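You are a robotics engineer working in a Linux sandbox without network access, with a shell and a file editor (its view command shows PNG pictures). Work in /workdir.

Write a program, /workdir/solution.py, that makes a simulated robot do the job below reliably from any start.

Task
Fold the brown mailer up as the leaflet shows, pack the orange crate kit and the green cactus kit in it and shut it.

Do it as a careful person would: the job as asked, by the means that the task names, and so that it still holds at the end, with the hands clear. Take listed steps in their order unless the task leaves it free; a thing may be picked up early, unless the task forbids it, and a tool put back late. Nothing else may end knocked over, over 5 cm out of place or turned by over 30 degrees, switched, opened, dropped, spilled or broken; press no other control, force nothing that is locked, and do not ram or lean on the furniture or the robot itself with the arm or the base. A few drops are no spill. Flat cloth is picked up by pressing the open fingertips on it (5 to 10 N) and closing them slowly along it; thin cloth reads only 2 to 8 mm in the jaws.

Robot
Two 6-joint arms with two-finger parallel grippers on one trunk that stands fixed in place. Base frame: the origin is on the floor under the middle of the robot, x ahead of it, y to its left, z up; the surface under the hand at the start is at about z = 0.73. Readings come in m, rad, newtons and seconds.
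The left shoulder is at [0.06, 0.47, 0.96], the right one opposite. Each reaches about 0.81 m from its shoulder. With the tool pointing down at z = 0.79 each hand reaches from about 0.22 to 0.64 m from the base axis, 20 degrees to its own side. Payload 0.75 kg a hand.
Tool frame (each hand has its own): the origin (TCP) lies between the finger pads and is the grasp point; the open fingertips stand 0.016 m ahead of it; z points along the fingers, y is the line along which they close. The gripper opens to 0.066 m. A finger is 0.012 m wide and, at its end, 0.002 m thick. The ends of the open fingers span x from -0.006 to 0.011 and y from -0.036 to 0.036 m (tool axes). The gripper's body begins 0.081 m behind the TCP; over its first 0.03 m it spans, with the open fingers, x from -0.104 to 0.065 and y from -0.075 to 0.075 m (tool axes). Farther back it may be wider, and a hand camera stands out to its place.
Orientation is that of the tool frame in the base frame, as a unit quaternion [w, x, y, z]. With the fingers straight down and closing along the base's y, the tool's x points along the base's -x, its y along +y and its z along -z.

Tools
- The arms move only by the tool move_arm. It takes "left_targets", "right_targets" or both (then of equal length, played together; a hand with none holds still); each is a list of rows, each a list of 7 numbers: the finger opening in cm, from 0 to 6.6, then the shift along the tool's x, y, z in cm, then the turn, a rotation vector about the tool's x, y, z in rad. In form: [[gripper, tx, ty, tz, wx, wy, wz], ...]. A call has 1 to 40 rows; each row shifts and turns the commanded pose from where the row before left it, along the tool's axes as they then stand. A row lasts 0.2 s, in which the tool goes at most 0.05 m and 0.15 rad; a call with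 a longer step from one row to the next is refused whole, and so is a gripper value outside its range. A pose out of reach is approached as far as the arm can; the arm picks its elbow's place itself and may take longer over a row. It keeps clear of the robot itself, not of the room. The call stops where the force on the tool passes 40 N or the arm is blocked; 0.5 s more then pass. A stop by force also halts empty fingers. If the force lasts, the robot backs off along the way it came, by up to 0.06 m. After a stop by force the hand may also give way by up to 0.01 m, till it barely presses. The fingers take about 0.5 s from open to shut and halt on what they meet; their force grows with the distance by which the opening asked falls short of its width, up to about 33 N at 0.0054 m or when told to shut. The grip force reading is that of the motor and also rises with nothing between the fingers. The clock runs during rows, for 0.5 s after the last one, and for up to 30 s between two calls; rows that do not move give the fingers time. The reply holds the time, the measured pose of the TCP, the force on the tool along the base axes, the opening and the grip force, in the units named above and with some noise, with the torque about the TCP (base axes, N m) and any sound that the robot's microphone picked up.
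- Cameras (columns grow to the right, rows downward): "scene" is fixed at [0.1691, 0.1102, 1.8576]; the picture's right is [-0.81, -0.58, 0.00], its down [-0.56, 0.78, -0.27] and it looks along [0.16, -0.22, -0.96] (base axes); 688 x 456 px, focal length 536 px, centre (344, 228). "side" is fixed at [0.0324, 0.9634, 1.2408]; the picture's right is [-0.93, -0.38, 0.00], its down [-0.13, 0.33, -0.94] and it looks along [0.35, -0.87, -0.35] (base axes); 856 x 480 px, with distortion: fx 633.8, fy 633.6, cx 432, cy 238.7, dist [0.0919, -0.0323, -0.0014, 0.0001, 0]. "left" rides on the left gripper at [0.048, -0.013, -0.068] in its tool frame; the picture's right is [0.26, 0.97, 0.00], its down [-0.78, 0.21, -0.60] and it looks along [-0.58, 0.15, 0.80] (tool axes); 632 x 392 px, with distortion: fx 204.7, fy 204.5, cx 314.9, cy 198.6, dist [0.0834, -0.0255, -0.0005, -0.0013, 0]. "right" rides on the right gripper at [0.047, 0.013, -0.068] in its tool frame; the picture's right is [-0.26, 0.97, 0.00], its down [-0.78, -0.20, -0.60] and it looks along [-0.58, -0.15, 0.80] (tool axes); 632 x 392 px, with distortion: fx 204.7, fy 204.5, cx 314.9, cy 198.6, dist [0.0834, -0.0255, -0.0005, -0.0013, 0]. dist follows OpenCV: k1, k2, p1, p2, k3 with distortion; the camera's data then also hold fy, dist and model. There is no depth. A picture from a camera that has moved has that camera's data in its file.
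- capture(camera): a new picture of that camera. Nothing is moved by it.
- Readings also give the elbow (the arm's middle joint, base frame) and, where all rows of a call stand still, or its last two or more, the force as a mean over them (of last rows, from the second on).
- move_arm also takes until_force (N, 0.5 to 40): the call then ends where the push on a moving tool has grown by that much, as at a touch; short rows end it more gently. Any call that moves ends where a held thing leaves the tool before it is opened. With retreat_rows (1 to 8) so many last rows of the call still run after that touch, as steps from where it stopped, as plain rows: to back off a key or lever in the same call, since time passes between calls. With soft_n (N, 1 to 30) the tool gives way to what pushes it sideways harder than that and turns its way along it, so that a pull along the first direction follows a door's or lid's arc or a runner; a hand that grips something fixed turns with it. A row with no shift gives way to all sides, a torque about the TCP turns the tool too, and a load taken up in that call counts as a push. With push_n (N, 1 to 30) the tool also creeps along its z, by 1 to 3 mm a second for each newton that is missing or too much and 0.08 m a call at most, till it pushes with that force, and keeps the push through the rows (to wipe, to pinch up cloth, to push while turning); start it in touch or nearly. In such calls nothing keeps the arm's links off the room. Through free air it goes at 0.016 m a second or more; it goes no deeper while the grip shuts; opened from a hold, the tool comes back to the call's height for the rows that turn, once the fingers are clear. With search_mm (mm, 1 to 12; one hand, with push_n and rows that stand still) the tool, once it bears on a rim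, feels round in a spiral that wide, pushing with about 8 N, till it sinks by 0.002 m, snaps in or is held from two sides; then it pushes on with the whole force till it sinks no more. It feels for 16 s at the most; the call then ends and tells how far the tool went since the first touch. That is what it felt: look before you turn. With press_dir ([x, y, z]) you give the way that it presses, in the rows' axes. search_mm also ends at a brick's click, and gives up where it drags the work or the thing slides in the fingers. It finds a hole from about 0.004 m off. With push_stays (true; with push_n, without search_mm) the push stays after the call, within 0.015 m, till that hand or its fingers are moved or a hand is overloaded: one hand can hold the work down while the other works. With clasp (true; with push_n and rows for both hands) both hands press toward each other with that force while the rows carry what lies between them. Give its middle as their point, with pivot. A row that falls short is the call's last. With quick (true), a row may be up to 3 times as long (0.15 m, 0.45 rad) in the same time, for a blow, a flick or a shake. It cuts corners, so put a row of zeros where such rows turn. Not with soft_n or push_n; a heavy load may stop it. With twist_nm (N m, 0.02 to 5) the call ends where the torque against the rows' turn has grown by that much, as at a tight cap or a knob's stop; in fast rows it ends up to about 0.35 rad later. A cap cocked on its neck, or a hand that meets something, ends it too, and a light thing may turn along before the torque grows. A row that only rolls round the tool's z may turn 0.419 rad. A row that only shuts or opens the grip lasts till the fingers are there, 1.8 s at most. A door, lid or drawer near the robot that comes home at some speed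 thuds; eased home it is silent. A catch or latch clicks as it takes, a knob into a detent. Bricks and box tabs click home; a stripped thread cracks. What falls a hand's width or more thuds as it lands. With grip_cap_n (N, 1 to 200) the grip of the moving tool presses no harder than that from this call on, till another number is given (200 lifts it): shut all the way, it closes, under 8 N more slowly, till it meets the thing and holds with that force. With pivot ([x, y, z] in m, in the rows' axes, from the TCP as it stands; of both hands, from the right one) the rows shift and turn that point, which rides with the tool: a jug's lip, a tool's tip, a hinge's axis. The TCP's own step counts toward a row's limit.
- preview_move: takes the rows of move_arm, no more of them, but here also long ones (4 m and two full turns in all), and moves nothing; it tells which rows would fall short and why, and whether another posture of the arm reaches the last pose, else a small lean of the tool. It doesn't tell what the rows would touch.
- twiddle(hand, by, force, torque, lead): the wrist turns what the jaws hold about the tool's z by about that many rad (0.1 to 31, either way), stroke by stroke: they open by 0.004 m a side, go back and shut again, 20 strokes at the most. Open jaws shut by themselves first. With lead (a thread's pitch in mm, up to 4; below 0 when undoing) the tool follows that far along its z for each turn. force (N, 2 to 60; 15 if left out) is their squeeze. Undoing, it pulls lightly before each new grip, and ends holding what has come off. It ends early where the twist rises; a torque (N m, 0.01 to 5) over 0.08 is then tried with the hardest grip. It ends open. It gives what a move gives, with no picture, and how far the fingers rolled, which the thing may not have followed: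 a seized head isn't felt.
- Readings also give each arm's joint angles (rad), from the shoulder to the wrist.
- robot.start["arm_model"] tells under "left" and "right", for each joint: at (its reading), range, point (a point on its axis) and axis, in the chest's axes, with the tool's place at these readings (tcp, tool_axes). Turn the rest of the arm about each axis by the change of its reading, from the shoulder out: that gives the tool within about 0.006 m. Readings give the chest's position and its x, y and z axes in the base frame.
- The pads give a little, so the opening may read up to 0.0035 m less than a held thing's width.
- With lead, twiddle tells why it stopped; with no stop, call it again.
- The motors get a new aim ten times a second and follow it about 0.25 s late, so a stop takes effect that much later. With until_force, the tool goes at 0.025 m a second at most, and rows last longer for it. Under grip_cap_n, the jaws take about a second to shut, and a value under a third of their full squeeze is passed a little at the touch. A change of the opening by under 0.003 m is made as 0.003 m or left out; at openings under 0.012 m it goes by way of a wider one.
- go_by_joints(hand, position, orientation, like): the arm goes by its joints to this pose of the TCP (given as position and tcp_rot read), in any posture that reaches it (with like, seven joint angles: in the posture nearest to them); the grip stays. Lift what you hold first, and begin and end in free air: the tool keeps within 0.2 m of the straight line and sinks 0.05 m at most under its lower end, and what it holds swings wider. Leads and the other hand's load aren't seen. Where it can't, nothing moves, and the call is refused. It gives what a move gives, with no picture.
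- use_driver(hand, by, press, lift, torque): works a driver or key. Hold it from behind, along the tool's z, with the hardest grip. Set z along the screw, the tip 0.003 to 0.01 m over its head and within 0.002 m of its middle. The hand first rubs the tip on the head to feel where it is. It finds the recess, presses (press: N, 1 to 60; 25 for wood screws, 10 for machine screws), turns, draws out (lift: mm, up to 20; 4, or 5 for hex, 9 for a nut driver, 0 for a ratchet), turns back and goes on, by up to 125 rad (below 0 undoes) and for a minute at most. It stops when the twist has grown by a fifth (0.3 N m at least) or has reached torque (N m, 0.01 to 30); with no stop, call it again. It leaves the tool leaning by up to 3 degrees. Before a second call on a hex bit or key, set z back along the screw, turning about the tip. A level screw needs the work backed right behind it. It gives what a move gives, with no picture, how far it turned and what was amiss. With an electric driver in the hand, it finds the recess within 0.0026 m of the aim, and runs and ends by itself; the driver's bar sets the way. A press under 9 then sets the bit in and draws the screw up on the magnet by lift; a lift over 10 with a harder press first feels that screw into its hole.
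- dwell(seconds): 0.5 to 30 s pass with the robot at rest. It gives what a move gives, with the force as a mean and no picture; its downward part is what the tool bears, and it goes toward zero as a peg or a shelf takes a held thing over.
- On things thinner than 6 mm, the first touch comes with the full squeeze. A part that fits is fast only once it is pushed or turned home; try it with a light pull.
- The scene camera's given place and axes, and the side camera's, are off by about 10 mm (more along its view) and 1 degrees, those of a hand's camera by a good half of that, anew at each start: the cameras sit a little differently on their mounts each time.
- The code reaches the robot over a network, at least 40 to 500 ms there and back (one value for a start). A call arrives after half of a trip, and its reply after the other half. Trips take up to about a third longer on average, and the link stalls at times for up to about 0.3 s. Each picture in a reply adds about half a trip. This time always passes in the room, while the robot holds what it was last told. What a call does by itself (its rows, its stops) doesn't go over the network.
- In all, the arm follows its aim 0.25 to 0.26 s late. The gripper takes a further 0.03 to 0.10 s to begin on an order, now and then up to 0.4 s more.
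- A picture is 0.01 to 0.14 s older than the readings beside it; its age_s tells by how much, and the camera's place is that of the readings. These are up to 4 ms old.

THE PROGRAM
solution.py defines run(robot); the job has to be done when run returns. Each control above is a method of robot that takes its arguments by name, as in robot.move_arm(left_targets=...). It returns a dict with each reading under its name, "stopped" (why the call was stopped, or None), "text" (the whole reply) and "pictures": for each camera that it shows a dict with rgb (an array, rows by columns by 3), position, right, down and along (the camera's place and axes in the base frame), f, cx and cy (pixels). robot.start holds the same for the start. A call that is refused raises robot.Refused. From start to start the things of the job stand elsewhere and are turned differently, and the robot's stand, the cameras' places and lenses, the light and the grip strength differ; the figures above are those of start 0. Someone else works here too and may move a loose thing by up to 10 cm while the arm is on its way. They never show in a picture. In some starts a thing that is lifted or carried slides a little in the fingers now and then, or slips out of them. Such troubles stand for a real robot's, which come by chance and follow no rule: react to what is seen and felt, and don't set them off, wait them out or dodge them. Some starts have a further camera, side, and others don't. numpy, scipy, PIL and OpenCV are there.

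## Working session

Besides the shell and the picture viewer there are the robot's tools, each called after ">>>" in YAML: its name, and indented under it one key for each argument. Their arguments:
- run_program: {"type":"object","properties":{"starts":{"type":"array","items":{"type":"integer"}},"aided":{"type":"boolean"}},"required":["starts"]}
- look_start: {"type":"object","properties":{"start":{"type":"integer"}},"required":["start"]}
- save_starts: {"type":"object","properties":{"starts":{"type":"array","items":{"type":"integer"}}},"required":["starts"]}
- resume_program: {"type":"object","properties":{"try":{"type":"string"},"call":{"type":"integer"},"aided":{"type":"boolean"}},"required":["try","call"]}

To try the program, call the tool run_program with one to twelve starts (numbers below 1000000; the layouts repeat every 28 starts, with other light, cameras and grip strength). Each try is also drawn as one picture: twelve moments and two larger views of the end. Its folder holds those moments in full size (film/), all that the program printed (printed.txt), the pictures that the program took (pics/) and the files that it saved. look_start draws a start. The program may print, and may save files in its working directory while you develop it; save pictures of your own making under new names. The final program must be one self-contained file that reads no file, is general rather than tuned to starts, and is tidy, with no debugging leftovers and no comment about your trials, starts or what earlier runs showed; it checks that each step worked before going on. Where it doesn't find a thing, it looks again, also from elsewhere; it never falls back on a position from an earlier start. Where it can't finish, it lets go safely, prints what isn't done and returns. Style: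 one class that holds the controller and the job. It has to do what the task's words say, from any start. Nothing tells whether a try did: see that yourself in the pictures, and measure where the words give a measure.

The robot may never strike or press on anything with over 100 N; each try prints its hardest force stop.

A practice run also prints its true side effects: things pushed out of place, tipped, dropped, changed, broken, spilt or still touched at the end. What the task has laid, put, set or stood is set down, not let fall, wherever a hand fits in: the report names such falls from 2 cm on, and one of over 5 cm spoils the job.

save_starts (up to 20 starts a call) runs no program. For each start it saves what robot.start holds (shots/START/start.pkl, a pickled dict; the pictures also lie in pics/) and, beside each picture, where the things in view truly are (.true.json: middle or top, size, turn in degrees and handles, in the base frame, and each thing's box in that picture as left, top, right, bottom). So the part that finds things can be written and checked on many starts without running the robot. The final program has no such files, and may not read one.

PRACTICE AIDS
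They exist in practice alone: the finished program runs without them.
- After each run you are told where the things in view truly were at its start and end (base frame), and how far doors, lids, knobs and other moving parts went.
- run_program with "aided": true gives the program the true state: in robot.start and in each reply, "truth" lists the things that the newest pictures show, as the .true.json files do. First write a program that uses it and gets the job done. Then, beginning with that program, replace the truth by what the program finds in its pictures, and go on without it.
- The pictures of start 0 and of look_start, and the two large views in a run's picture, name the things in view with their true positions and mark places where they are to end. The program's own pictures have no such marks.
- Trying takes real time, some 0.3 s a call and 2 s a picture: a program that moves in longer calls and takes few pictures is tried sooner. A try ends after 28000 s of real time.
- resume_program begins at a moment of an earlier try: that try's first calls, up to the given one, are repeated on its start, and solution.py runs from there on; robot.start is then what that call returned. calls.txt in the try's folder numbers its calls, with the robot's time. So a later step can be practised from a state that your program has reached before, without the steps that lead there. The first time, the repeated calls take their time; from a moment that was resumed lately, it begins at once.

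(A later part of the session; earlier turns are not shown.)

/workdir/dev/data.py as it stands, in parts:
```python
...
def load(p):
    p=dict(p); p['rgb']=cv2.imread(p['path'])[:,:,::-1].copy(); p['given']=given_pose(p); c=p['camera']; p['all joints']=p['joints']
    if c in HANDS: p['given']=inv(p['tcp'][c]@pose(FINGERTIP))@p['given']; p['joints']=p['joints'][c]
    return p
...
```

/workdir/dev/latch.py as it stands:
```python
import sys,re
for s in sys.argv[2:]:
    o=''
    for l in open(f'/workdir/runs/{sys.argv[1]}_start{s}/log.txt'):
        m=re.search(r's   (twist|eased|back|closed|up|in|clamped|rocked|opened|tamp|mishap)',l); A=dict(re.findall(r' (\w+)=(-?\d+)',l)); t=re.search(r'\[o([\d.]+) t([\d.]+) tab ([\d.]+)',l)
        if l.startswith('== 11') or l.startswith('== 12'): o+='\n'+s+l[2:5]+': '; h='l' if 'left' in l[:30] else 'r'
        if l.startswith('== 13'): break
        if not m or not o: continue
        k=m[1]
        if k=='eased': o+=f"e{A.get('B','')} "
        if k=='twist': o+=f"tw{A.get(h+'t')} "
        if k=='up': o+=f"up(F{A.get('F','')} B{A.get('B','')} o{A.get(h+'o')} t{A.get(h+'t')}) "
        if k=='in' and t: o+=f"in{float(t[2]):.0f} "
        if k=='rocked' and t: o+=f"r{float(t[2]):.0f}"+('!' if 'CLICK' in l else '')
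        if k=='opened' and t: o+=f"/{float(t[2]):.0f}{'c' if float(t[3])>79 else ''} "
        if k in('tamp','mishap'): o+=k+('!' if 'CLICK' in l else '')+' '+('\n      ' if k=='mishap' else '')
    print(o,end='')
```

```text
truly, at the end (base frame, m): brown mailer middle [0.355, -0.015, 0.731], turned -92.0 degrees; orange crate kit middle [0.358, -0.045, 0.741], turned 177.0 degrees; brown mailer inside top [0.359, -0.015, 0.733], turned -92.0 degrees; green cactus kit middle [0.362, 0.014, 0.742], turned -3.0 degrees; brown mailer right wall top middle [0.351, -0.1, 0.795], turned to 81.8 degrees (shut 90.0, open 0.0); brown mailer left wall top middle [0.358, 0.07, 0.795], turned to 80.5 degrees (shut 90.0, open 0.0); brown mailer right outer wall middle [0.351, -0.103, 0.763], turned to 89.6 degrees (shut 90.0, open 0.0); brown mailer right lid wing middle [0.353, -0.092, 0.769], turned to 89.3 degrees (shut 90.0, open 0.0); brown mailer right inner wall middle [0.352, -0.096, 0.764], turned to 97.5 degrees (shut 90.0, open 0.0); brown mailer left outer wall middle [0.358, 0.074, 0.763], turned to 89.6 degrees (shut 90.0, open 0.0); brown mailer right back ear middle [0.382, -0.101, 0.761], turned to 89.5 degrees (shut 90.0, open 0.0); brown mailer left lid wing middle [0.359, 0.062, 0.769], turned to 89.7 degrees (shut 90.0, open 0.0); brown mailer left inner wall middle [0.358, 0.067, 0.765], turned to 98.8 degrees (shut 90.0, open 0.0); brown mailer right front ear middle [0.32, -0.099, 0.762], turned to 89.5 degrees (shut 90.0, open 0.0); brown mailer left front ear middle [0.326, 0.072, 0.762], turned to 89.5 degrees (shut 90.0, open 0.0); brown mailer left back ear middle [0.389, 0.069, 0.761], turned to 89.5 degrees (shut 90.0, open 0.0)
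truly, parts that move: brown mailer right back ear turns from 90 (shut) to 0 (open) degrees: 0 at the start, -2 to 164.4 on the way, 89.5 at the end; brown mailer back wall turns from 90 (shut) to 0 (open) degrees: -0 at the start, -0.1 to 135.5 on the way, 91.2 at the end; brown mailer right outer wall turns from 90 (shut) to 0 (open) degrees: -0 at the start, -0.1 to 90.4 on the way, 89.6 at the end; brown mailer right wall top turns from 90 (shut) to 0 (open) degrees: 0 at the start, -0.6 to 99.4 on the way, 81.8 at the end; brown mailer right lid wing turns from 90 (shut) to 0 (open) degrees: 0 at the start, -2.9 to 172 on the way, 89.3 at the end; brown mailer right inner wall turns from 90 (shut) to 0 (open) degrees: 0 at the start, -0.2 to 107.4 on the way, 97.5 at the end; brown mailer right front ear turns from 90 (shut) to 0 (open) degrees: -0 at the start, -73.6 to 160.2 on the way, 89.5 at the end; brown mailer lid turns from 90 (shut) to 0 (open) degrees: -0 at the start, -19.2 to 91.2 on the way, 91.2 at the end

start 236: the program ran to its end; ended at 1119 s after 706 calls; force stops 4, the hardest at 40 N; side effects: none; picture: runs/114_start236/film.png
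truly, at the start (base frame, m): brown mailer middle [0.329, -0.184, 0.731], turned -94.0 degrees; orange crate kit middle [0.557, 0.004, 0.738], turned -79.0 degrees; brown mailer inside top [0.333, -0.185, 0.733], turned -94.0 degrees; green cactus kit middle [0.549, 0.121, 0.739], turned -7.0 degrees; brown mailer right back ear middle [0.407, -0.301, 0.731], turned to 0.0 degrees (shut 90.0, open 0.0); brown mailer right lid wing middle [0.495, -0.298, 0.731], turned to 0.0 degrees (shut 90.0, open 0.0); brown mailer right wall top middle [0.317, -0.339, 0.731], turned to 0.0 degrees (shut 90.0, open 0.0); brown mailer right inner wall middle [0.314, -0.373, 0.731], turned to 0.0 degrees (shut 90.0, open 0.0); brown mailer right outer wall middle [0.32, -0.304, 0.731], turned to -0.0 degrees (shut 90.0, open 0.0); brown mailer back wall middle [0.416, -0.191, 0.731], turned to -0.0 degrees (shut 90.0, open 0.0); plant shelf board middle [0.525, 0.574, 0.734], turned -89.0 degrees; brown mailer lid middle [0.503, -0.198, 0.731], turned to -0.0 degrees (shut 90.0, open 0.0); brown mailer tuck flap middle [0.585, -0.204, 0.731], turned to -0.0 degrees (shut 90.0, open 0.0); brown mailer right front ear middle [0.234, -0.288, 0.731], turned to -0.0 degrees (shut 90.0, open 0.0); plant shelf board middle [0.586, 0.574, 0.734], turned -91.0 degrees; brown mailer front wall middle [0.241, -0.178, 0.731], turned to -0.0 degrees (shut 90.0, open 0.0)
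truly, at the end (base frame, m): brown mailer middle [0.369, -0.01, 0.731], turned -89.0 degrees; orange crate kit middle [0.375, -0.038, 0.741], turned 180.0 degrees; brown mailer inside top [0.373, -0.009, 0.733], turned -89.0 degrees; green cactus kit middle [0.373, 0.02, 0.742], turned 2.0 degrees; brown mailer right wall top middle [0.371, -0.095, 0.795], turned to 82.0 degrees (shut 90.0, open 0.0); brown mailer left wall top middle [0.367, 0.076, 0.795], turned to 83.6 degrees (shut 90.0, open 0.0); brown mailer right outer wall middle [0.371, -0.098, 0.763], turned to 89.6 degrees (shut 90.0, open 0.0); brown mailer left outer wall middle [0.367, 0.079, 0.763], turned to 89.6 degrees (shut 90.0, open 0.0); brown mailer right lid wing middle [0.372, -0.086, 0.769], turned to 90.3 degrees (shut 90.0, open 0.0); brown mailer right inner wall middle [0.371, -0.091, 0.764], turned to 97.3 degrees (shut 90.0, open 0.0); brown mailer left lid wing middle [0.368, 0.067, 0.769], turned to 92.0 degrees (shut 90.0, open 0.0); brown mailer left inner wall middle [0.367, 0.072, 0.764], turned to 95.7 degrees (shut 90.0, open 0.0); brown mailer right front ear middle [0.339, -0.096, 0.762], turned to 89.5 degrees (shut 90.0, open 0.0); brown mailer left front ear middle [0.335, 0.075, 0.762], turned to 89.5 degrees (shut 90.0, open 0.0); brown mailer right back ear middle [0.402, -0.094, 0.761], turned to 89.5 degrees (shut 90.0, open 0.0); brown mailer left back ear middle [0.397, 0.076, 0.761], turned to 89.5 degrees (shut 90.0, open 0.0)
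truly, parts that move: brown mailer right back ear turns from 90 (shut) to 0 (open) degrees: 0 at the start, -0.2 to 164.3 on the way, 89.5 at the end; brown mailer right lid wing turns from 90 (shut) to 0 (open) degrees: 0 at the start, -3.1 to 172 on the way, 90.3 at the end; brown mailer right wall top turns from 90 (shut) to 0 (open) degrees: 0 at the start, -1.5 to 99.1 on the way, 82 at the end; brown mailer right inner wall turns from 90 (shut) to 0 (open) degrees: 0 at the start, -0.2 to 106.6 on the way, 97.3 at the end; brown mailer right outer wall turns from 90 (shut) to 0 (open) degrees: -0 at the start, -0 to 90.4 on the way, 89.6 at the end; brown mailer back wall turns from 90 (shut) to 0 (open) degrees: -0 at the start, -0.1 to 134.2 on the way, 91.2 at the end; brown mailer lid turns from 90 (shut) to 0 (open) degrees: -0 at the start, -14.7 to 91.2 on the way, 91.2 at the end; brown mailer tuck flap turns from 90 (shut) to 0 (open) degrees: -0 at the start, -0 to 123 on the way, 88.4 at the end

start 237: the program ran to its end; ended at 1017 s after 698 calls; force stops 0; side effects: none; picture: runs/114_start237/film.png
truly, at the start (base frame, m): brown mailer middle [0.377, -0.148, 0.731], turned 179.0 degrees; orange crate kit middle [0.529, 0.063, 0.738], turned -59.0 degrees; brown mailer inside top [0.377, -0.152, 0.733], turned 179.0 degrees; green cactus kit middle [0.393, 0.061, 0.739], turned 162.0 degrees; brown mailer lid middle [0.373, -0.322, 0.731], turned to -0.0 degrees (shut 90.0, open 0.0); brown mailer left lid wing middle [0.474, -0.325, 0.731], turned to 0.0 degrees (shut 90.0, open 0.0); brown mailer back wall middle [0.375, -0.236, 0.731], turned to -0.0 degrees (shut 90.0, open 0.0); brown mailer left back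 ear middle [0.485, -0.237, 0.731], turned to 0.0 degrees (shut 90.0, open 0.0); brown mailer tuck flap middle [0.371, -0.405, 0.731], turned to -0.0 degrees (shut 90.0, open 0.0); brown mailer right lid wing middle [0.273, -0.32, 0.731], turned to 0.0 degrees (shut 90.0, open 0.0); brown mailer right back ear middle [0.266, -0.232, 0.731], turned to 0.0 degrees (shut 90.0, open 0.0); brown mailer left outer wall middle [0.497, -0.151, 0.731], turned to -0.0 degrees (shut 90.0, open 0.0); brown mailer left wall top middle [0.532, -0.151, 0.731], turned to 0.0 degrees (shut 90.0, open 0.0); brown mailer left inner wall middle [0.567, -0.152, 0.731], turned to 0.0 degrees (shut 90.0, open 0.0); brown mailer front wall middle [0.38, -0.06, 0.731], turned to 0.0 degrees (shut 90.0, open 0.0); pink-potted cactus middle [0.43, 0.265, 0.753], turned -81.0 degrees
truly, at the end (base frame, m): brown mailer middle [0.375, -0.017, 0.731], turned -91.0 degrees; orange crate kit middle [0.381, -0.048, 0.741], turned -2.0 degrees; brown mailer inside top [0.379, -0.017, 0.733], turned -91.0 degrees; green cactus kit middle [0.379, 0.011, 0.742], turned -2.0 degrees; brown mailer left wall top middle [0.376, 0.068, 0.795], turned to 80.7 degrees (shut 90.0, open 0.0); brown mailer right wall top middle [0.373, -0.102, 0.795], turned to 81.9 degrees (shut 90.0, open 0.0); brown mailer right outer wall middle [0.373, -0.106, 0.763], turned to 89.6 degrees (shut 90.0, open 0.0); brown mailer left outer wall middle [0.376, 0.071, 0.763], turned to 89.6 degrees (shut 90.0, open 0.0); brown mailer left lid wing middle [0.377, 0.059, 0.769], turned to 91.5 degrees (shut 90.0, open 0.0); brown mailer left inner wall middle [0.376, 0.064, 0.765], turned to 98.6 degrees (shut 90.0, open 0.0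); brown mailer right lid wing middle [0.374, -0.094, 0.769], turned to 91.8 degrees (shut 90.0, open 0.0); brown mailer right inner wall middle [0.373, -0.099, 0.764], turned to 97.4 degrees (shut 90.0, open 0.0); brown mailer left front ear middle [0.344, 0.068, 0.762], turned to 89.5 degrees (shut 90.0, open 0.0); brown mailer right front ear middle [0.342, -0.102, 0.762], turned to 89.5 degrees (shut 90.0, open 0.0); brown mailer right back ear middle [0.404, -0.103, 0.761], turned to 89.5 degrees (shut 90.0, open 0.0); brown mailer left back ear middle [0.407, 0.067, 0.761], turned to 89.5 degrees (shut 90.0, open 0.0)
truly, parts that move: brown mailer lid turns from 90 (shut) to 0 (open) degrees: -0 at the start, -17.7 to 91.2 on the way, 91.2 at the end; brown mailer left lid wing turns from 90 (shut) to 0 (open) degrees: 0 at the start, -2.5 to 172 on the way, 91.5 at the end; brown mailer back wall turns from 90 (shut) to 0 (open) degrees: -0 at the start, -0.1 to 135.3 on the way, 91.2 at the end; brown mailer left back ear turns from 90 (shut) to 0 (open) degrees: 0 at the start, -1.5 to 160.8 on the way, 89.5 at the end; brown mailer tuck flap turns from 90 (shut) to 0 (open) degrees: -0 at the start, -0 to 125.1 on the way, 88.4 at the end; brown mailer right lid wing turns from 90 (shut) to 0 (open) degrees: 0 at the start, -2.6 to 172 on the way, 91.8 at the end; brown mailer right back ear turns from 90 (shut) to 0 (open) degrees: 0 at the start, -1.7 to 164.4 on the way, 89.5 at the end; brown mailer left outer wall turns from 90 (shut) to 0 (open) degrees: -0 at the start, -0 to 90.4 on the way, 89.6 at the end

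start 241: the program ran to its end; ended at 1224 s after 680 calls; force stops 0; side effects: none; picture: runs/114_start241/film.png
truly, at the start (base frame, m): brown mailer middle [0.368, -0.149, 0.731], turned -28.0 degrees; orange crate kit middle [0.554, 0.209, 0.738], turned 18.0 degrees; brown mailer inside top [0.37, -0.145, 0.733], turned -28.0 degrees; green cactus kit middle [0.392, 0.241, 0.739], turned -148.0 degrees; pink-potted cactus middle [0.43, 0.315, 0.753], turned -81.0 degrees; brown mailer left lid wing middle [0.363, 0.053, 0.731], turned to 0.0 degrees (shut 90.0, open 0.0); blue-potted cactus middle [0.49, 0.315, 0.745], turned -63.0 degrees; brown mailer tuck flap middle [0.49, 0.078, 0.731], turned to -0.0 degrees (shut 90.0, open 0.0); brown mailer left outer wall middle [0.262, -0.092, 0.731], turned to -0.0 degrees (shut 90.0, open 0.0); brown mailer back wall middle [0.41, -0.071, 0.731], turned to -0.0 degrees (shut 90.0, open 0.0); red-potted cactus middle [0.43, 0.375, 0.745], turned -90.0 degrees; brown mailer left back ear middle [0.312, -0.02, 0.731], turned to 0.0 degrees (shut 90.0, open 0.0); brown mailer left wall top middle [0.232, -0.075, 0.731], turned to 0.0 degrees (shut 90.0, open 0.0); brown mailer front wall middle [0.326, -0.226, 0.731], turned to 0.0 degrees (shut 90.0, open 0.0); brown mailer left front ear middle [0.23, -0.172, 0.731], turned to -0.0 degrees (shut 90.0, open 0.0); brown mailer lid middle [0.451, 0.005, 0.731], turned to -0.0 degrees (shut 90.0, open 0.0)
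truly, at the end (base frame, m): brown mailer middle [0.368, -0.016, 0.731], turned -93.0 degrees; orange crate kit middle [0.374, -0.047, 0.741], turned -2.0 degrees; brown mailer inside top [0.372, -0.016, 0.733], turned -93.0 degrees; green cactus kit middle [0.376, 0.012, 0.742], turned -3.0 degrees; brown mailer right wall top middle [0.364, -0.101, 0.795], turned to 82.4 degrees (shut 90.0, open 0.0); brown mailer left wall top middle [0.372, 0.069, 0.795], turned to 81.3 degrees (shut 90.0, open 0.0); brown mailer right outer wall middle [0.364, -0.104, 0.763], turned to 89.6 degrees (shut 90.0, open 0.0); brown mailer right lid wing middle [0.365, -0.092, 0.769], turned to 91.4 degrees (shut 90.0, open 0.0); brown mailer right inner wall middle [0.364, -0.097, 0.764], turned to 96.9 degrees (shut 90.0, open 0.0); brown mailer right back ear middle [0.395, -0.102, 0.761], turned to 89.5 degrees (shut 90.0, open 0.0); brown mailer left outer wall middle [0.372, 0.072, 0.763], turned to 89.6 degrees (shut 90.0, open 0.0); brown mailer right front ear middle [0.332, -0.099, 0.762], turned to 89.5 degrees (shut 90.0, open 0.0); brown mailer left lid wing middle [0.372, 0.06, 0.769], turned to 92.3 degrees (shut 90.0, open 0.0); brown mailer left inner wall middle [0.372, 0.065, 0.765], turned to 97.9 degrees (shut 90.0, open 0.0); brown mailer left front ear middle [0.34, 0.071, 0.762], turned to 89.5 degrees (shut 90.0, open 0.0); brown mailer left back ear middle [0.403, 0.068, 0.761], turned to 89.5 degrees (shut 90.0, open 0.0)
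truly, parts that move: brown mailer left lid wing turns from 90 (shut) to 0 (open) degrees: 0 at the start, -4 to 166.9 on the way, 92.3 at the end; brown mailer tuck flap turns from 90 (shut) to 0 (open) degrees: -0 at the start, -0 to 126.2 on the way, 88.4 at the end; brown mailer left outer wall turns from 90 (shut) to 0 (open) degrees: -0 at the start, -0.1 to 90.4 on the way, 89.6 at the end; brown mailer back wall turns from 90 (shut) to 0 (open) degrees: -0 at the start, -0 to 135.6 on the way, 91.2 at the end; brown mailer left back ear turns from 90 (shut) to 0 (open) degrees: 0 at the start, -2.2 to 165.1 on the way, 89.5 at the end; brown mailer left wall top turns from 90 (shut) to 0 (open) degrees: 0 at the start, -0.4 to 98.2 on the way, 81.3 at the end; brown mailer front wall turns from 90 (shut) to 0 (open) degrees: 0 at the start, 0 to 159 on the way, 89.2 at the end; brown mailer left front ear turns from 90 (shut) to 0 (open) degrees: -0 at the start, -70.8 to 172 on the way, 89.5 at the end

start 247: the program ran to its end; ended at 1021 s after 630 calls; force stops 1, the hardest at 40 N; side effects: none; picture: runs/114_start247/film.png
truly, at the start (base frame, m): brown mailer middle [0.284, 0.051, 0.731], turned -89.0 degrees; orange crate kit middle [0.555, 0.283, 0.738], turned -110.0 degrees; brown mailer inside top [0.288, 0.051, 0.733], turned -89.0 degrees; green cactus kit middle [0.416, 0.288, 0.739], turned -147.0 degrees; brown mailer right back ear middle [0.373, -0.057, 0.731], turned to 0.0 degrees (shut 90.0, open 0.0); brown mailer right outer wall middle [0.286, -0.069, 0.731], turned to -0.0 degrees (shut 90.0, open 0.0); brown mailer right wall top middle [0.287, -0.103, 0.731], turned to 0.0 degrees (shut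 90.0, open 0.0); brown mailer back wall middle [0.372, 0.053, 0.731], turned to -0.0 degrees (shut 90.0, open 0.0); brown mailer right lid wing middle [0.461, -0.045, 0.731], turned to 0.0 degrees (shut 90.0, open 0.0); brown mailer right inner wall middle [0.288, -0.138, 0.731], turned to 0.0 degrees (shut 90.0, open 0.0); brown mailer lid middle [0.458, 0.055, 0.731], turned to -0.0 degrees (shut 90.0, open 0.0); brown mailer right front ear middle [0.199, -0.06, 0.731], turned to -0.0 degrees (shut 90.0, open 0.0); brown mailer front wall middle [0.196, 0.05, 0.731], turned to -0.0 degrees (shut 90.0, open 0.0); brown mailer left inner wall middle [0.28, 0.241, 0.731], turned to 0.0 degrees (shut 90.0, open 0.0); brown mailer left back ear middle [0.368, 0.163, 0.731], turned to 0.0 degrees (shut 90.0, open 0.0); brown mailer tuck flap middle [0.541, 0.057, 0.731], turned to -0.0 degrees (shut 90.0, open 0.0)
truly, at the end (base frame, m): brown mailer middle [0.371, -0.018, 0.731], turned -92.0 degrees; orange crate kit middle [0.375, -0.05, 0.741], turned 178.0 degrees; brown mailer inside top [0.375, -0.018, 0.733], turned -92.0 degrees; green cactus kit middle [0.377, 0.011, 0.742], turned -2.0 degrees; brown mailer right wall top middle [0.369, -0.103, 0.795], turned to 81.1 degrees (shut 90.0, open 0.0); brown mailer left wall top middle [0.374, 0.067, 0.795], turned to 80.6 degrees (shut 90.0, open 0.0); brown mailer right outer wall middle [0.369, -0.106, 0.763], turned to 89.6 degrees (shut 90.0, open 0.0); brown mailer right lid wing middle [0.369, -0.094, 0.772], turned to 91.8 degrees (shut 90.0, open 0.0); brown mailer left outer wall middle [0.374, 0.071, 0.763], turned to 89.6 degrees (shut 90.0, open 0.0); brown mailer right inner wall middle [0.369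, -0.099, 0.765], turned to 98.2 degrees (shut 90.0, open 0.0); brown mailer left lid wing middle [0.373, 0.059, 0.772], turned to 90.7 degrees (shut 90.0, open 0.0); brown mailer right back ear middle [0.4, -0.104, 0.761], turned to 89.5 degrees (shut 90.0, open 0.0); brown mailer left inner wall middle [0.374, 0.064, 0.765], turned to 98.6 degrees (shut 90.0, open 0.0); brown mailer right front ear middle [0.337, -0.102, 0.762], turned to 89.5 degrees (shut 90.0, open 0.0); brown mailer left front ear middle [0.342, 0.068, 0.762], turned to 89.5 degrees (shut 90.0, open 0.0); brown mailer left back ear middle [0.405, 0.066, 0.761], turned to 89.5 degrees (shut 90.0, open 0.0)
truly, parts that move: brown mailer right back ear turns from 90 (shut) to 0 (open) degrees: 0 at the start, -2.7 to 167.1 on the way, 89.5 at the end; brown mailer right outer wall turns from 90 (shut) to 0 (open) degrees: -0 at the start, -0 to 90.4 on the way, 89.6 at the end; brown mailer right wall top turns from 90 (shut) to 0 (open) degrees: 0 at the start, -1.5 to 99.4 on the way, 81.1 at the end; brown mailer back wall turns from 90 (shut) to 0 (open) degrees: -0 at the start, -0.1 to 135.9 on the way, 91.2 at the end; brown mailer right lid wing turns from 90 (shut) to 0 (open) degrees: 0 at the start, -2.6 to 172 on the way, 91.8 at the end; brown mailer right inner wall turns from 90 (shut) to 0 (open) degrees: 0 at the start, -0.1 to 105.7 on the way, 98.2 at the end; brown mailer lid turns from 90 (shut) to 0 (open) degrees: -0 at the start, -20 to 91.2 on the way, 88.3 at the end; brown mailer right front ear turns from 90 (shut) to 0 (open) degrees: -0 at the start, -78.1 to 163.8 on the way, 89.5 at the end

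start 250: the program ran to its end; ended at 1061 s after 656 calls; force stops 0; side effects: none; picture: runs/114_start250/film.png
truly, at the start (base frame, m): brown mailer middle [0.28, -0.227, 0.731], turned -121.0 degrees; orange crate kit middle [0.462, 0.102, 0.738], turned -65.0 degrees; brown mailer inside top [0.283, -0.229, 0.733], turned -121.0 degrees; green cactus kit middle [0.297, 0.047, 0.739], turned -108.0 degrees; brown mailer left inner wall middle [0.378, -0.066, 0.731], turned to 0.0 degrees (shut 90.0, open 0.0); brown mailer left wall top middle [0.36, -0.095, 0.731], turned to 0.0 degrees (shut 90.0, open 0.0); brown mailer left front ear middle [0.263, -0.088, 0.731], turned to -0.0 degrees (shut 90.0, open 0.0); brown mailer right lid wing middle [0.377, -0.404, 0.731], turned to 0.0 degrees (shut 90.0, open 0.0); brown mailer left outer wall middle [0.342, -0.125, 0.731], turned to -0.0 degrees (shut 90.0, open 0.0); brown mailer lid middle [0.429, -0.318, 0.731], turned to -0.0 degrees (shut 90.0, open 0.0); brown mailer right back ear middle [0.296, -0.366, 0.731], turned to 0.0 degrees (shut 90.0, open 0.0); brown mailer tuck flap middle [0.499, -0.361, 0.731], turned to -0.0 degrees (shut 90.0, open 0.0); brown mailer back wall middle [0.355, -0.273, 0.731], turned to -0.0 degrees (shut 90.0, open 0.0); pink-potted cactus middle [0.43, 0.215, 0.753], turned -81.0 degrees; brown mailer left back ear middle [0.411, -0.178, 0.731], turned to 0.0 degrees (shut 90.0, open 0.0); blue-potted cactus middle [0.49, 0.215, 0.745], turned -63.0 degrees
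truly, at the end (base frame, m): brown mailer middle [0.357, -0.024, 0.731], turned -94.0 degrees; orange crate kit middle [0.364, -0.055, 0.741], turned -3.0 degrees; brown mailer inside top [0.361, -0.024, 0.733], turned -94.0 degrees; green cactus kit middle [0.364, 0.005, 0.742], turned -5.0 degrees; brown mailer right wall top middle [0.351, -0.109, 0.795], turned to 81.9 degrees (shut 90.0, open 0.0); brown mailer left wall top middle [0.362, 0.061, 0.795], turned to 81.6 degrees (shut 90.0, open 0.0); brown mailer right outer wall middle [0.351, -0.112, 0.763], turned to 89.6 degrees (shut 90.0, open 0.0); brown mailer right lid wing middle [0.353, -0.1, 0.769], turned to 90.4 degrees (shut 90.0, open 0.0); brown mailer right inner wall middle [0.352, -0.105, 0.764], turned to 97.4 degrees (shut 90.0, open 0.0); brown mailer right back ear middle [0.382, -0.111, 0.761], turned to 89.5 degrees (shut 90.0, open 0.0); brown mailer left outer wall middle [0.362, 0.065, 0.763], turned to 89.6 degrees (shut 90.0, open 0.0); pink-potted cactus middle [0.43, 0.215, 0.753], turned -81.0 degrees; brown mailer right front ear middle [0.32, -0.107, 0.762], turned to 89.5 degrees (shut 90.0, open 0.0); brown mailer left lid wing middle [0.362, 0.053, 0.769], turned to 90.4 degrees (shut 90.0, open 0.0); brown mailer left inner wall middle [0.362, 0.058, 0.765], turned to 97.7 degrees (shut 90.0, open 0.0); brown mailer left front ear middle [0.33, 0.063, 0.762], turned to 89.5 degrees (shut 90.0, open 0.0)
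truly, parts that move: brown mailer left inner wall turns from 90 (shut) to 0 (open) degrees: 0 at the start, -0.2 to 108.8 on the way, 97.7 at the end; brown mailer left wall top turns from 90 (shut) to 0 (open) degrees: 0 at the start, -0.5 to 98 on the way, 81.6 at the end; brown mailer left front ear turns from 90 (shut) to 0 (open) degrees: -0 at the start, -74 to 165.6 on the way, 89.5 at the end; brown mailer right lid wing turns from 90 (shut) to 0 (open) degrees: 0 at the start, -2.7 to 172 on the way, 90.4 at the end; brown mailer left outer wall turns from 90 (shut) to 0 (open) degrees: -0 at the start, -0.1 to 90.4 on the way, 89.6 at the end; brown mailer lid turns from 90 (shut) to 0 (open) degrees: -0 at the start, -16.9 to 91.2 on the way, 91.2 at the end; brown mailer right back ear turns from 90 (shut) to 0 (open) degrees: 0 at the start, -1.8 to 163.8 on the way, 89.5 at the end; brown mailer tuck flap turns from 90 (shut) to 0 (open) degrees: -0 at the start, -0 to 126.1 on the way, 88.4 at the end

start 251: the program ran to its end; ended at 1275 s after 651 calls; force stops 0; side effects: none; picture: runs/114_start251/film.png
truly, at the start (base frame, m): brown mailer middle [0.362, -0.246, 0.731], turned -117.0 degrees; orange crate kit middle [0.587, -0.128, 0.738], turned 75.0 degrees; brown mailer inside top [0.366, -0.247, 0.733], turned -117.0 degrees; green cactus kit middle [0.29, 0.063, 0.739], turned -75.0 degrees; brown mailer left front ear middle [0.334, -0.108, 0.731], turned to -0.0 degrees (shut 90.0, open 0.0); brown mailer left inner wall middle [0.447, -0.077, 0.731], turned to 0.0 degrees (shut 90.0, open 0.0); brown mailer left wall top middle [0.431, -0.107, 0.731], turned to 0.0 degrees (shut 90.0, open 0.0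); brown mailer left outer wall middle [0.416, -0.138, 0.731], turned to -0.0 degrees (shut 90.0, open 0.0); brown mailer right outer wall middle [0.308, -0.353, 0.731], turned to -0.0 degrees (shut 90.0, open 0.0); brown mailer right wall top middle [0.293, -0.384, 0.731], turned to 0.0 degrees (shut 90.0, open 0.0); brown mailer right back ear middle [0.39, -0.383, 0.731], turned to 0.0 degrees (shut 90.0, open 0.0); brown mailer front wall middle [0.284, -0.206, 0.731], turned to 0.0 degrees (shut 90.0, open 0.0); brown mailer right front ear middle [0.235, -0.305, 0.731], turned to -0.0 degrees (shut 90.0, open 0.0); brown mailer right inner wall middle [0.277, -0.415, 0.731], turned to 0.0 degrees (shut 90.0, open 0.0); brown mailer back wall middle [0.441, -0.285, 0.731], turned to -0.0 degrees (shut 90.0, open 0.0); brown mailer right lid wing middle [0.473, -0.414, 0.731], turned to 0.0 degrees (shut 90.0, open 0.0)
truly, at the end (base frame, m): brown mailer middle [0.37, -0.017, 0.731], turned -89.0 degrees; orange crate kit middle [0.378, -0.049, 0.741], turned 2.0 degrees; brown mailer inside top [0.374, -0.017, 0.733], turned -89.0 degrees; green cactus kit middle [0.375, 0.011, 0.742], turned 1.0 degrees; brown mailer right wall top middle [0.371, -0.103, 0.795], turned to 81.1 degrees (shut 90.0, open 0.0); brown mailer left wall top middle [0.368, 0.068, 0.795], turned to 82.1 degrees (shut 90.0, open 0.0); brown mailer right outer wall middle [0.371, -0.106, 0.763], turned to 89.6 degrees (shut 90.0, open 0.0); brown mailer left outer wall middle [0.368, 0.071, 0.763], turned to 89.6 degrees (shut 90.0, open 0.0); brown mailer right inner wall middle [0.371, -0.099, 0.765], turned to 98.1 degrees (shut 90.0, open 0.0); brown mailer right lid wing middle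 [0.372, -0.094, 0.769], turned to 92.3 degrees (shut 90.0, open 0.0); brown mailer left lid wing middle [0.369, 0.059, 0.769], turned to 92.4 degrees (shut 90.0, open 0.0); brown mailer left inner wall middle [0.368, 0.064, 0.764], turned to 97.2 degrees (shut 90.0, open 0.0); brown mailer right front ear middle [0.34, -0.103, 0.762], turned to 89.5 degrees (shut 90.0, open 0.0); brown mailer left front ear middle [0.336, 0.067, 0.762], turned to 89.5 degrees (shut 90.0, open 0.0); brown mailer right back ear middle [0.402, -0.102, 0.761], turned to 89.5 degrees (shut 90.0, open 0.0); brown mailer left back ear middle [0.399, 0.068, 0.761], turned to 89.5 degrees (shut 90.0, open 0.0)
truly, parts that move: brown mailer left front ear turns from 90 (shut) to 0 (open) degrees: -0 at the start, -76.2 to 168.6 on the way, 89.5 at the end; brown mailer left inner wall turns from 90 (shut) to 0 (open) degrees: 0 at the start, -0.1 to 108.1 on the way, 97.2 at the end; brown mailer left wall top turns from 90 (shut) to 0 (open) degrees: 0 at the start, -0.3 to 98.1 on the way, 82.1 at the end; brown mailer left outer wall turns from 90 (shut) to 0 (open) degrees: -0 at the start, -0.1 to 90.4 on the way, 89.6 at the end; brown mailer right outer wall turns from 90 (shut) to 0 (open) degrees: -0 at the start, -0.1 to 90.5 on the way, 89.6 at the end; brown mailer right wall top turns from 90 (shut) to 0 (open) degrees: 0 at the start, -0.6 to 99.3 on the way, 81.1 at the end; brown mailer right back ear turns from 90 (shut) to 0 (open) degrees: 0 at the start, -2.3 to 162.5 on the way, 89.5 at the end; brown mailer front wall turns from 90 (shut) to 0 (open) degrees: 0 at the start, 0 to 160.6 on the way, 89.3 at the end
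```

```bash
cd /workdir; for s in 255 266 224 226 228 230 236 237 241 247 250 251; do echo "--- $s"; grep -E "mishap|GAVE|Error|STOPPED|== END" runs/114_start$s/log.txt | grep -v "held thing left" | cut -c1-210; done; python3 dev/latch.py 114 266 224 226 228 230 236 237 241 247 250 251 | sed -E 's/(e92 )+/e92* /'; echo; awk '/== 2 /,/GAVE/' runs/114_start255/log.txt | cut -c1-200 | head -30
```

```text
--- 255
50 59s   mishap: the green kit slipped out le1,2,2 g0.0 re1,0,3 g65.9 | 319,-123,-95 
79 110s   mishap: the orange kit is not where it was le1,-2,-4 g65.9 re1,2,5 g65.9 | 319,-123,-95 
92 129s   mishap: the orange kit is not where it was le3,2,3 g65.9 re-1,1,2 g65.9 | 319,-123,-95 
105 149s   mishap: the orange kit is not where it was le3,3,5 g65.9 re-0,-1,2 g65.5 | 319,-123,-95 
GAVE UP could not move the kits aside: the orange kit is not where it was
--- 266
== END (call 674, 994s, real 2182s cpu 205s)
--- 224
404 605s   mishap: the side wall does not roll le1,15,10 g38.2 re18,-0,-10 g2.1 [o88.6 t91.3 tab 48.9,9.4] | 383,-115,-94 F=87 B=90 lo=89 lt=91 li=59 lfe=89 lbe=89 rw=-3 rfe=87 rbe=91
   STOPPED drag>slide:1145 stopped in row 4 (right hand): the force on the tool passed its limit at 40 N (the reading
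   STOPPED raise_side>pry:1209 stopped in row 5 (right hand): the force on the tool passed its limit at 40 N (the reading
== END (call 713, 1040s, real 2207s cpu 183s)
--- 226
== END (call 650, 950s, real 2071s cpu 172s)
--- 228
136 211s   mishap: the wing did not come up le8,-6,1 g0.0 re5,3,-5 g65.5 | 342,-59,-91 
   STOPPED lever_front:1615 stopped in row 2 (right hand): the force on the tool passed its limit at 40 N (the reading
== END (call 709, 1049s, real 2360s cpu 212s)
--- 230
== END (call 650, 950s, real 2082s cpu 164s)
--- 236
   STOPPED lever_front:1614 stopped in row 8 (right hand): the force on the tool passed its limit at 40 N (the reading
142 232s   mishap: its check failed le5,1,4 g66.0 re2,-6,-6 g65.3 | 387,-67,-91 rw=51
162 280s   mishap: its check failed le3,-1,7 g66.0 re5,-2,-5 g66.0 | 384,-67,-91 rw=51
   STOPPED lever_front:1606 stopped in row 9 (right hand): the force on the tool passed its limit at 40 N (the reading
   STOPPED lever_front:1606 stopped in row 1 (right hand): the force on the tool passed its limit at 40 N (the reading
169 292s   mishap: stopped in row 1 (right hand): the force on the tool passed its limit at 40 N (the readings are from after the stop); the commanded pose is now the measured one le0,0,0 g66.0 re0,0,0 g66.0 | 
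   STOPPED fold_front:1669 stopped in row 16 (right hand): the force on the tool passed its limit at 40 N (the readin
== END (call 706, 1119s, real 2290s cpu 181s)
--- 237
== END (call 698, 1017s, real 2227s cpu 195s)
--- 241
38 71s   mishap: the orange kit is not where it was le-1,3,2 g65.9 re-0,2,2 g65.9 | 368,-149,-28 
== END (call 680, 1223s, real 2356s cpu 176s)
--- 247
   STOPPED fold_front:1669 stopped in row 16 (right hand): the force on the tool passed its limit at 40 N (the readin
== END (call 630, 1021s, real 2223s cpu 158s)
--- 250
== END (call 656, 1061s, real 2218s cpu 170s)
--- 251
== END (call 651, 1274s, real 2487s cpu 171s)

266 11: tw94 e92* e91 e91 e91 e90 e90 up(F B89 o90 t68) up(F B89 o90 t70) in99 in74 r81!/81c 
266 12: tw83 up(F88 B88 o90 t54) in99 in70 r80!/80c 
224 11: tw89 e92* e91 e91 e90 up(F B90 o87 t54) up(F B90 o90 t55) in91 mishap 
      e89 e89 e89 e89 e89 e89 e89 e89 e89 e89 e89 e89 e89 e88 up(F90 B o90 t50) up(F90 B o90 t50) in98 in74 r81!/80c 
224 12: tw86 up(F88 B88 o90 t55) in99 in79 r80!/80c 
226 11: tw91 e92* e91 e91 e91 e91 e90 up(F B90 o84 t60) up(F B90 o90 t57) in98 in70 r81!/80c 
226 12: tw90 up(F88 B89 o90 t55) in99 in77 r82!/82c 
228 11: tw83 e92* e91 e91 e91 up(F B90 o90 t53) up(F B90 o90 t56) in98 in73 r82!/82c 
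228 12: tw81 up(F88 B88 o90 t52) in99 in79 r81!/80c 
230 11: tw84 e92* e91 e91 up(F B90 o89 t58) up(F B90 o90 t58) in98 in70 r81!/80c 
230 12: tw91 up(F88 B89 o90 t54) in99 in77 r81!/81c 
236 11: tw92 e91 e91 e91 e91 e91 e91 e91 e91 e90 e90 e90 e89 up(F B89 o90 t68) up(F B89 o90 t68) in99 in70 r80!/80c 
236 12: tw91 up(F88 B88 o90 t56) in99 in75 r81!/81c 
237 11: tw89 e92* e91 e91 e91 e90 up(F B90 o89 t55) up(F B90 o90 t55) in98 in71 r81!/80c 
237 12: tw84 up(F88 B89 o90 t54) in99 in77 r81!/81c 
241 11: tw75 e92* e91 e91 e91 up(F B90 o90 t57) up(F B90 o90 t56) in98 in70 r81!/80c 
241 12: tw92 up(F89 B89 o90 t54) in99 in76 r81!/81c 
247 11: tw82 e92* e91 e91 e90 up(F B90 o84 t57) up(F B90 o87 t56) in98 in74 r80!/80c 
247 12: tw88 up(F89 B89 o90 t54) in99 in78 r80!/80c 
250 11: tw86 e92* e91 e91 e90 up(F B90 o89 t52) up(F B90 o90 t55) in98 in70 r82!/81c 
250 12: tw89 up(F88 B88 o90 t52) in99 in77 r81!/81c 
251 11: tw81 e92* e91 e90 up(F B90 o86 t52) up(F B90 o90 t51) in98 in71 r82!/81c 
251 12: tw84 up(F88 B88 o90 t53) in99 in75 r81!/80c 
== 2 move the kits aside (call 24, 30s, real 78s cpu 5s)
   s0.37   l0.09   r0.00   s0.36   l0.09   r0.00   s0.36   l0.03   r0.00   s0.36   l0.21   r0.00   locate_kit orange [592. 103.] err [1.4 2.2] tilt 0
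   s0.14   l0.38   locate_kit green [461. 104.] err [-4.7 -1. ] tilt 0
   locate_kit green [461. 104.] err [-4.7 -1. ] tilt 0
   find_kit green [465. 105.] err [-1.   0.4] tilt 0
   STOPPED <genexpr>>park:1481 stopped in row 6 (left hand): the held thing left the tool; the commanded pose is now the 
50 59s   mishap: the green kit slipped out le1,2,2 g0.0 re1,0,3 g65.9 | 319,-123,-95 
59 68s look5  q0.22  | 319,-123,-95 
   locate_kit orange [592. 103.] err [1.4 2.2] tilt 0
   s0.48   locate_kit green [349. 107.] err [-2.5  0.8] tilt 3
   locate_kit green [349. 107.] err [-2.5  0.8] tilt 3
   find_kit green [349. 104.] err [-2.  -1.4] tilt 3
   locate_kit green [345. 290.] err [-2.5 -2.7] tilt 0
   locate_kit orange [592. 103.] err [1.4 2.2] tilt 0
   s0.39   locate_kit orange [542. 104.] err [0.3 1.7] tilt 0
79 110s   mishap: the orange kit is not where it was le1,-2,-4 g65.9 re1,2,5 g65.9 | 319,-123,-95 
88 119s look14  q0.24  | 319,-123,-95 
   s0.39   locate_kit orange [542. 104.] err [0.3 1.7] tilt 0
   locate_kit green [345. 290.] err [-2.5 -2.7] tilt 0
   locate_kit green [345. 290.] err [-2.5 -2.7] tilt 0
   locate_kit orange [542. 104.] err [0.3 1.7] tilt 0
92 129s   mishap: the orange kit is not where it was le3,2,3 g65.9 re-1,1,2 g65.9 | 319,-123,-95 
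101 138s look20  q0.24  | 319,-123,-95 
   s0.39   locate_kit orange [542. 104.] err [0.3 1.7] tilt 0
   locate_kit green [345. 290.] err [-2.5 -2.7] tilt 0
   locate_kit green [345. 290.] err [-2.5 -2.7] tilt 0
   locate_kit orange [542. 104.] err [0.3 1.7] tilt 0
105 149s   mishap: the orange kit is not where it was le3,3,5 g65.9 re-0,-1,2 g65.5 | 319,-123,-95 
GAVE UP could not move the kits aside: the orange kit is not where it was
```

```bash
cd /workdir; cat src/e_labels.py; cat dev/kitlik.py; python3 - <<'E'
import pickle,cv2,numpy as np
ims=[]
for s,lo,hi in ((255,70,106),(241,30,39)):
    log,pics=pickle.load(open(f'runs/114_start{s}/log.pkl','rb'))
    for p in pics:
        if 'find_kit' in p['where'] and lo<p['ncall']<hi:
            print(s,p['file'],p['ncall'],p['where']); ims.append(cv2.imread(f'runs/114_start{s}/'+p['file']))
cv2.imwrite('tmp/a.png',np.hstack([ims[0],ims[-1]]))
E
```

```text
# A kit: its length, width and height (m), and its place across the box (mm). Its frame lies under its middle, y along it.
KITS = {"orange": (0.085, 0.050, 0.017, 27), "green": (0.075, 0.045, 0.018, -29)}
# Its top face, painted in patches: from and to in shares of its width, then of its length, and the colour.
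WHITE, WOOD = (230, 228, 220), (175, 148, 108)
PRINT = {"orange": [(-0.5, -0.2, -0.5, 0.5, (222, 108, 45)), (-0.45, -0.25, -0.25, 0.25, (228, 175, 140)),
                    (-0.07, 0.4, -0.44, -0.15, (220, 182, 132))],
         "green": [(-0.5, -0.2, -0.5, 0.5, (65, 150, 72)), (-0.45, -0.25, -0.28, 0.28, (150, 195, 150)),
                   (-0.12, 0.2, -0.4, -0.19, (140, 185, 135)), (0.23, 0.43, -0.37, -0.23, (215, 115, 65))]}


def hues(name, rgb):
    """How much each pixel has of a kit's colour, and of white."""
    red, green, blue = cv2.split(np.log(rgb.astype(np.float32) + 15))
    colour = red - green - 0.17 if name == "orange" else green - np.maximum(red, blue) + 0.02
    return [np.clip(colour, 0, 0.35), np.minimum(np.minimum(red, green), blue) - 5]


def label(name, cell, yaw):
    """A kit's top face with a rim of table, turned by this yaw, and the cells that it covers."""
    length, width = KITS[name][:2]
    span = np.arange(-int(0.057 / cell), int(0.057 / cell) + 1) * cell
    across, along = np.moveaxis(np.dstack(np.meshgrid(span, span)) @ turn(2, yaw)[:2, :2] / [width, length], -1, 0)

    def cover(left, right, near, far):
        return (np.clip(np.minimum(across - left, right - across) * width / cell + 0.5, 0, 1)
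                * np.clip(np.minimum(along - near, far - along) * length / cell + 0.5, 0, 1))[..., None]

    image = np.array(WOOD, float)
    for *patch, colour in [(-0.5, 0.5, -0.5, 0.5, WHITE)] + PRINT[name]:
        image = image + cover(*patch) * (colour - image)
    return hues(name, image), cover(-0.6, 0.6, -0.56, 0.56)[..., 0].astype(np.float32)


def search_kit(name, view, around, reach, yaws, cell):
    """Best match of a kit in the plane of the pose `around`, within reach of it: how alike it is, and its pose."""
    def total(image, kernel):
        return cv2.matchTemplate(image, kernel, cv2.TM_CCORR)

    half = int(0.057 / cell)
    xs, ys = (np.arange(-half - int(far / cell), half + int(far / cell) + 1) * cell for far in np.broadcast_to(reach, 2))
    points = apply(view["back"] @ around, np.dstack(np.meshgrid(xs, ys, KITS[name][2])))
    at = pixels(view, points)
    softness = np.median(norm(np.diff(at, axis=0), axis=-1)) / 2.5
    legible = (points[..., 2] > 0.02) & (norm(points, axis=-1) < (0.45 if view["camera"] in HANDS else np.inf))
    valid = (sample(view["free"], at) * legible).astype(np.float32)
    layers = [layer * valid for layer in hues(name, sample(blur(view["rgb"], np.clip(softness, 0.3, 2)), at))]
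    best = (-np.inf, 0, 0, 0)
    for yaw in yaws:
        models, mask = label(name, cell, yaw)
        count, score = total(valid, mask) + 1, 1
        for layer, model in zip(layers, models):
            model = (model - np.sum(model * mask) / mask.sum()) * mask
            mean, whole = total(layer, mask) / count, np.sum(model ** 2)
            varied = np.maximum(total(layer ** 2, mask) - count * mean ** 2, 0) + 0.1 * whole
            score = score * np.maximum(total(layer, model) - mean * total(valid, model), 0) / np.sqrt(varied * whole)
        _, peak, _, (column, row) = cv2.minMaxLoc(score)
        best = max(best, (peak, xs[column + half], ys[row + half], yaw))
    return best[0], around @ pose([*best[1:3], 0], turn(2, best[3]))


def match_kit(name, view, around, reach):
    _, rough = search_kit(name, view, around, reach, range(0, 360, 10), 0.004)
    return search_kit(name, view, rough, 0.007, np.arange(-8, 9), 0.0008)
import sys; sys.path.insert(0,'/workdir/dev')
from data import *
import multiprocessing as mp
def one(a):
    run,s,p=a; d=offline([p]); d.capture=lambda c:load(p); v=d.view(p['camera']); n=p['names'][0]; t=p['truth'].get(KITNAME[n])
    if 'find_kit' in p['where'] :
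        if not t: return s,'f?'
        l,k=match_kit(n,v,pose([*t['centre'][:2],TABLE]),.04)
    else: l,k=match_kit(n,v,pose([.42,.12,TABLE]),.42)
    ok=t and norm(k[:2,3]-t['centre'][:2])<.02
    return s,f"{'F' if 'find_kit' in p['where'] else ''}{n[0]}{p['camera'][0]}{l*100:.0f}{'' if ok else 'X'}"
jobs=[]
for s in sys.argv[2:]:
    L,P=pickle.load(open(f'/workdir/runs/{sys.argv[1]}_start{s}/log.pkl','rb'))
    for p in P:
        p['dir']=f'/workdir/runs/{sys.argv[1]}_start{s}'; p['path']=p['dir']+'/'+p['file']
        if p['names'] and p['names'][0] in KITS: jobs.append((sys.argv[1],s,p))
R=mp.Pool(2).map(one,jobs,1)
for s in sys.argv[2:]: print(s,*[r for a,r in R if a==s])
255 p035_left.png 79 take>find_kit:1376
255 p040_left.png 92 take>find_kit:1376
255 p045_left.png 105 take>find_kit:1376
241 p017_left.png 38 take>find_kit:1376
```

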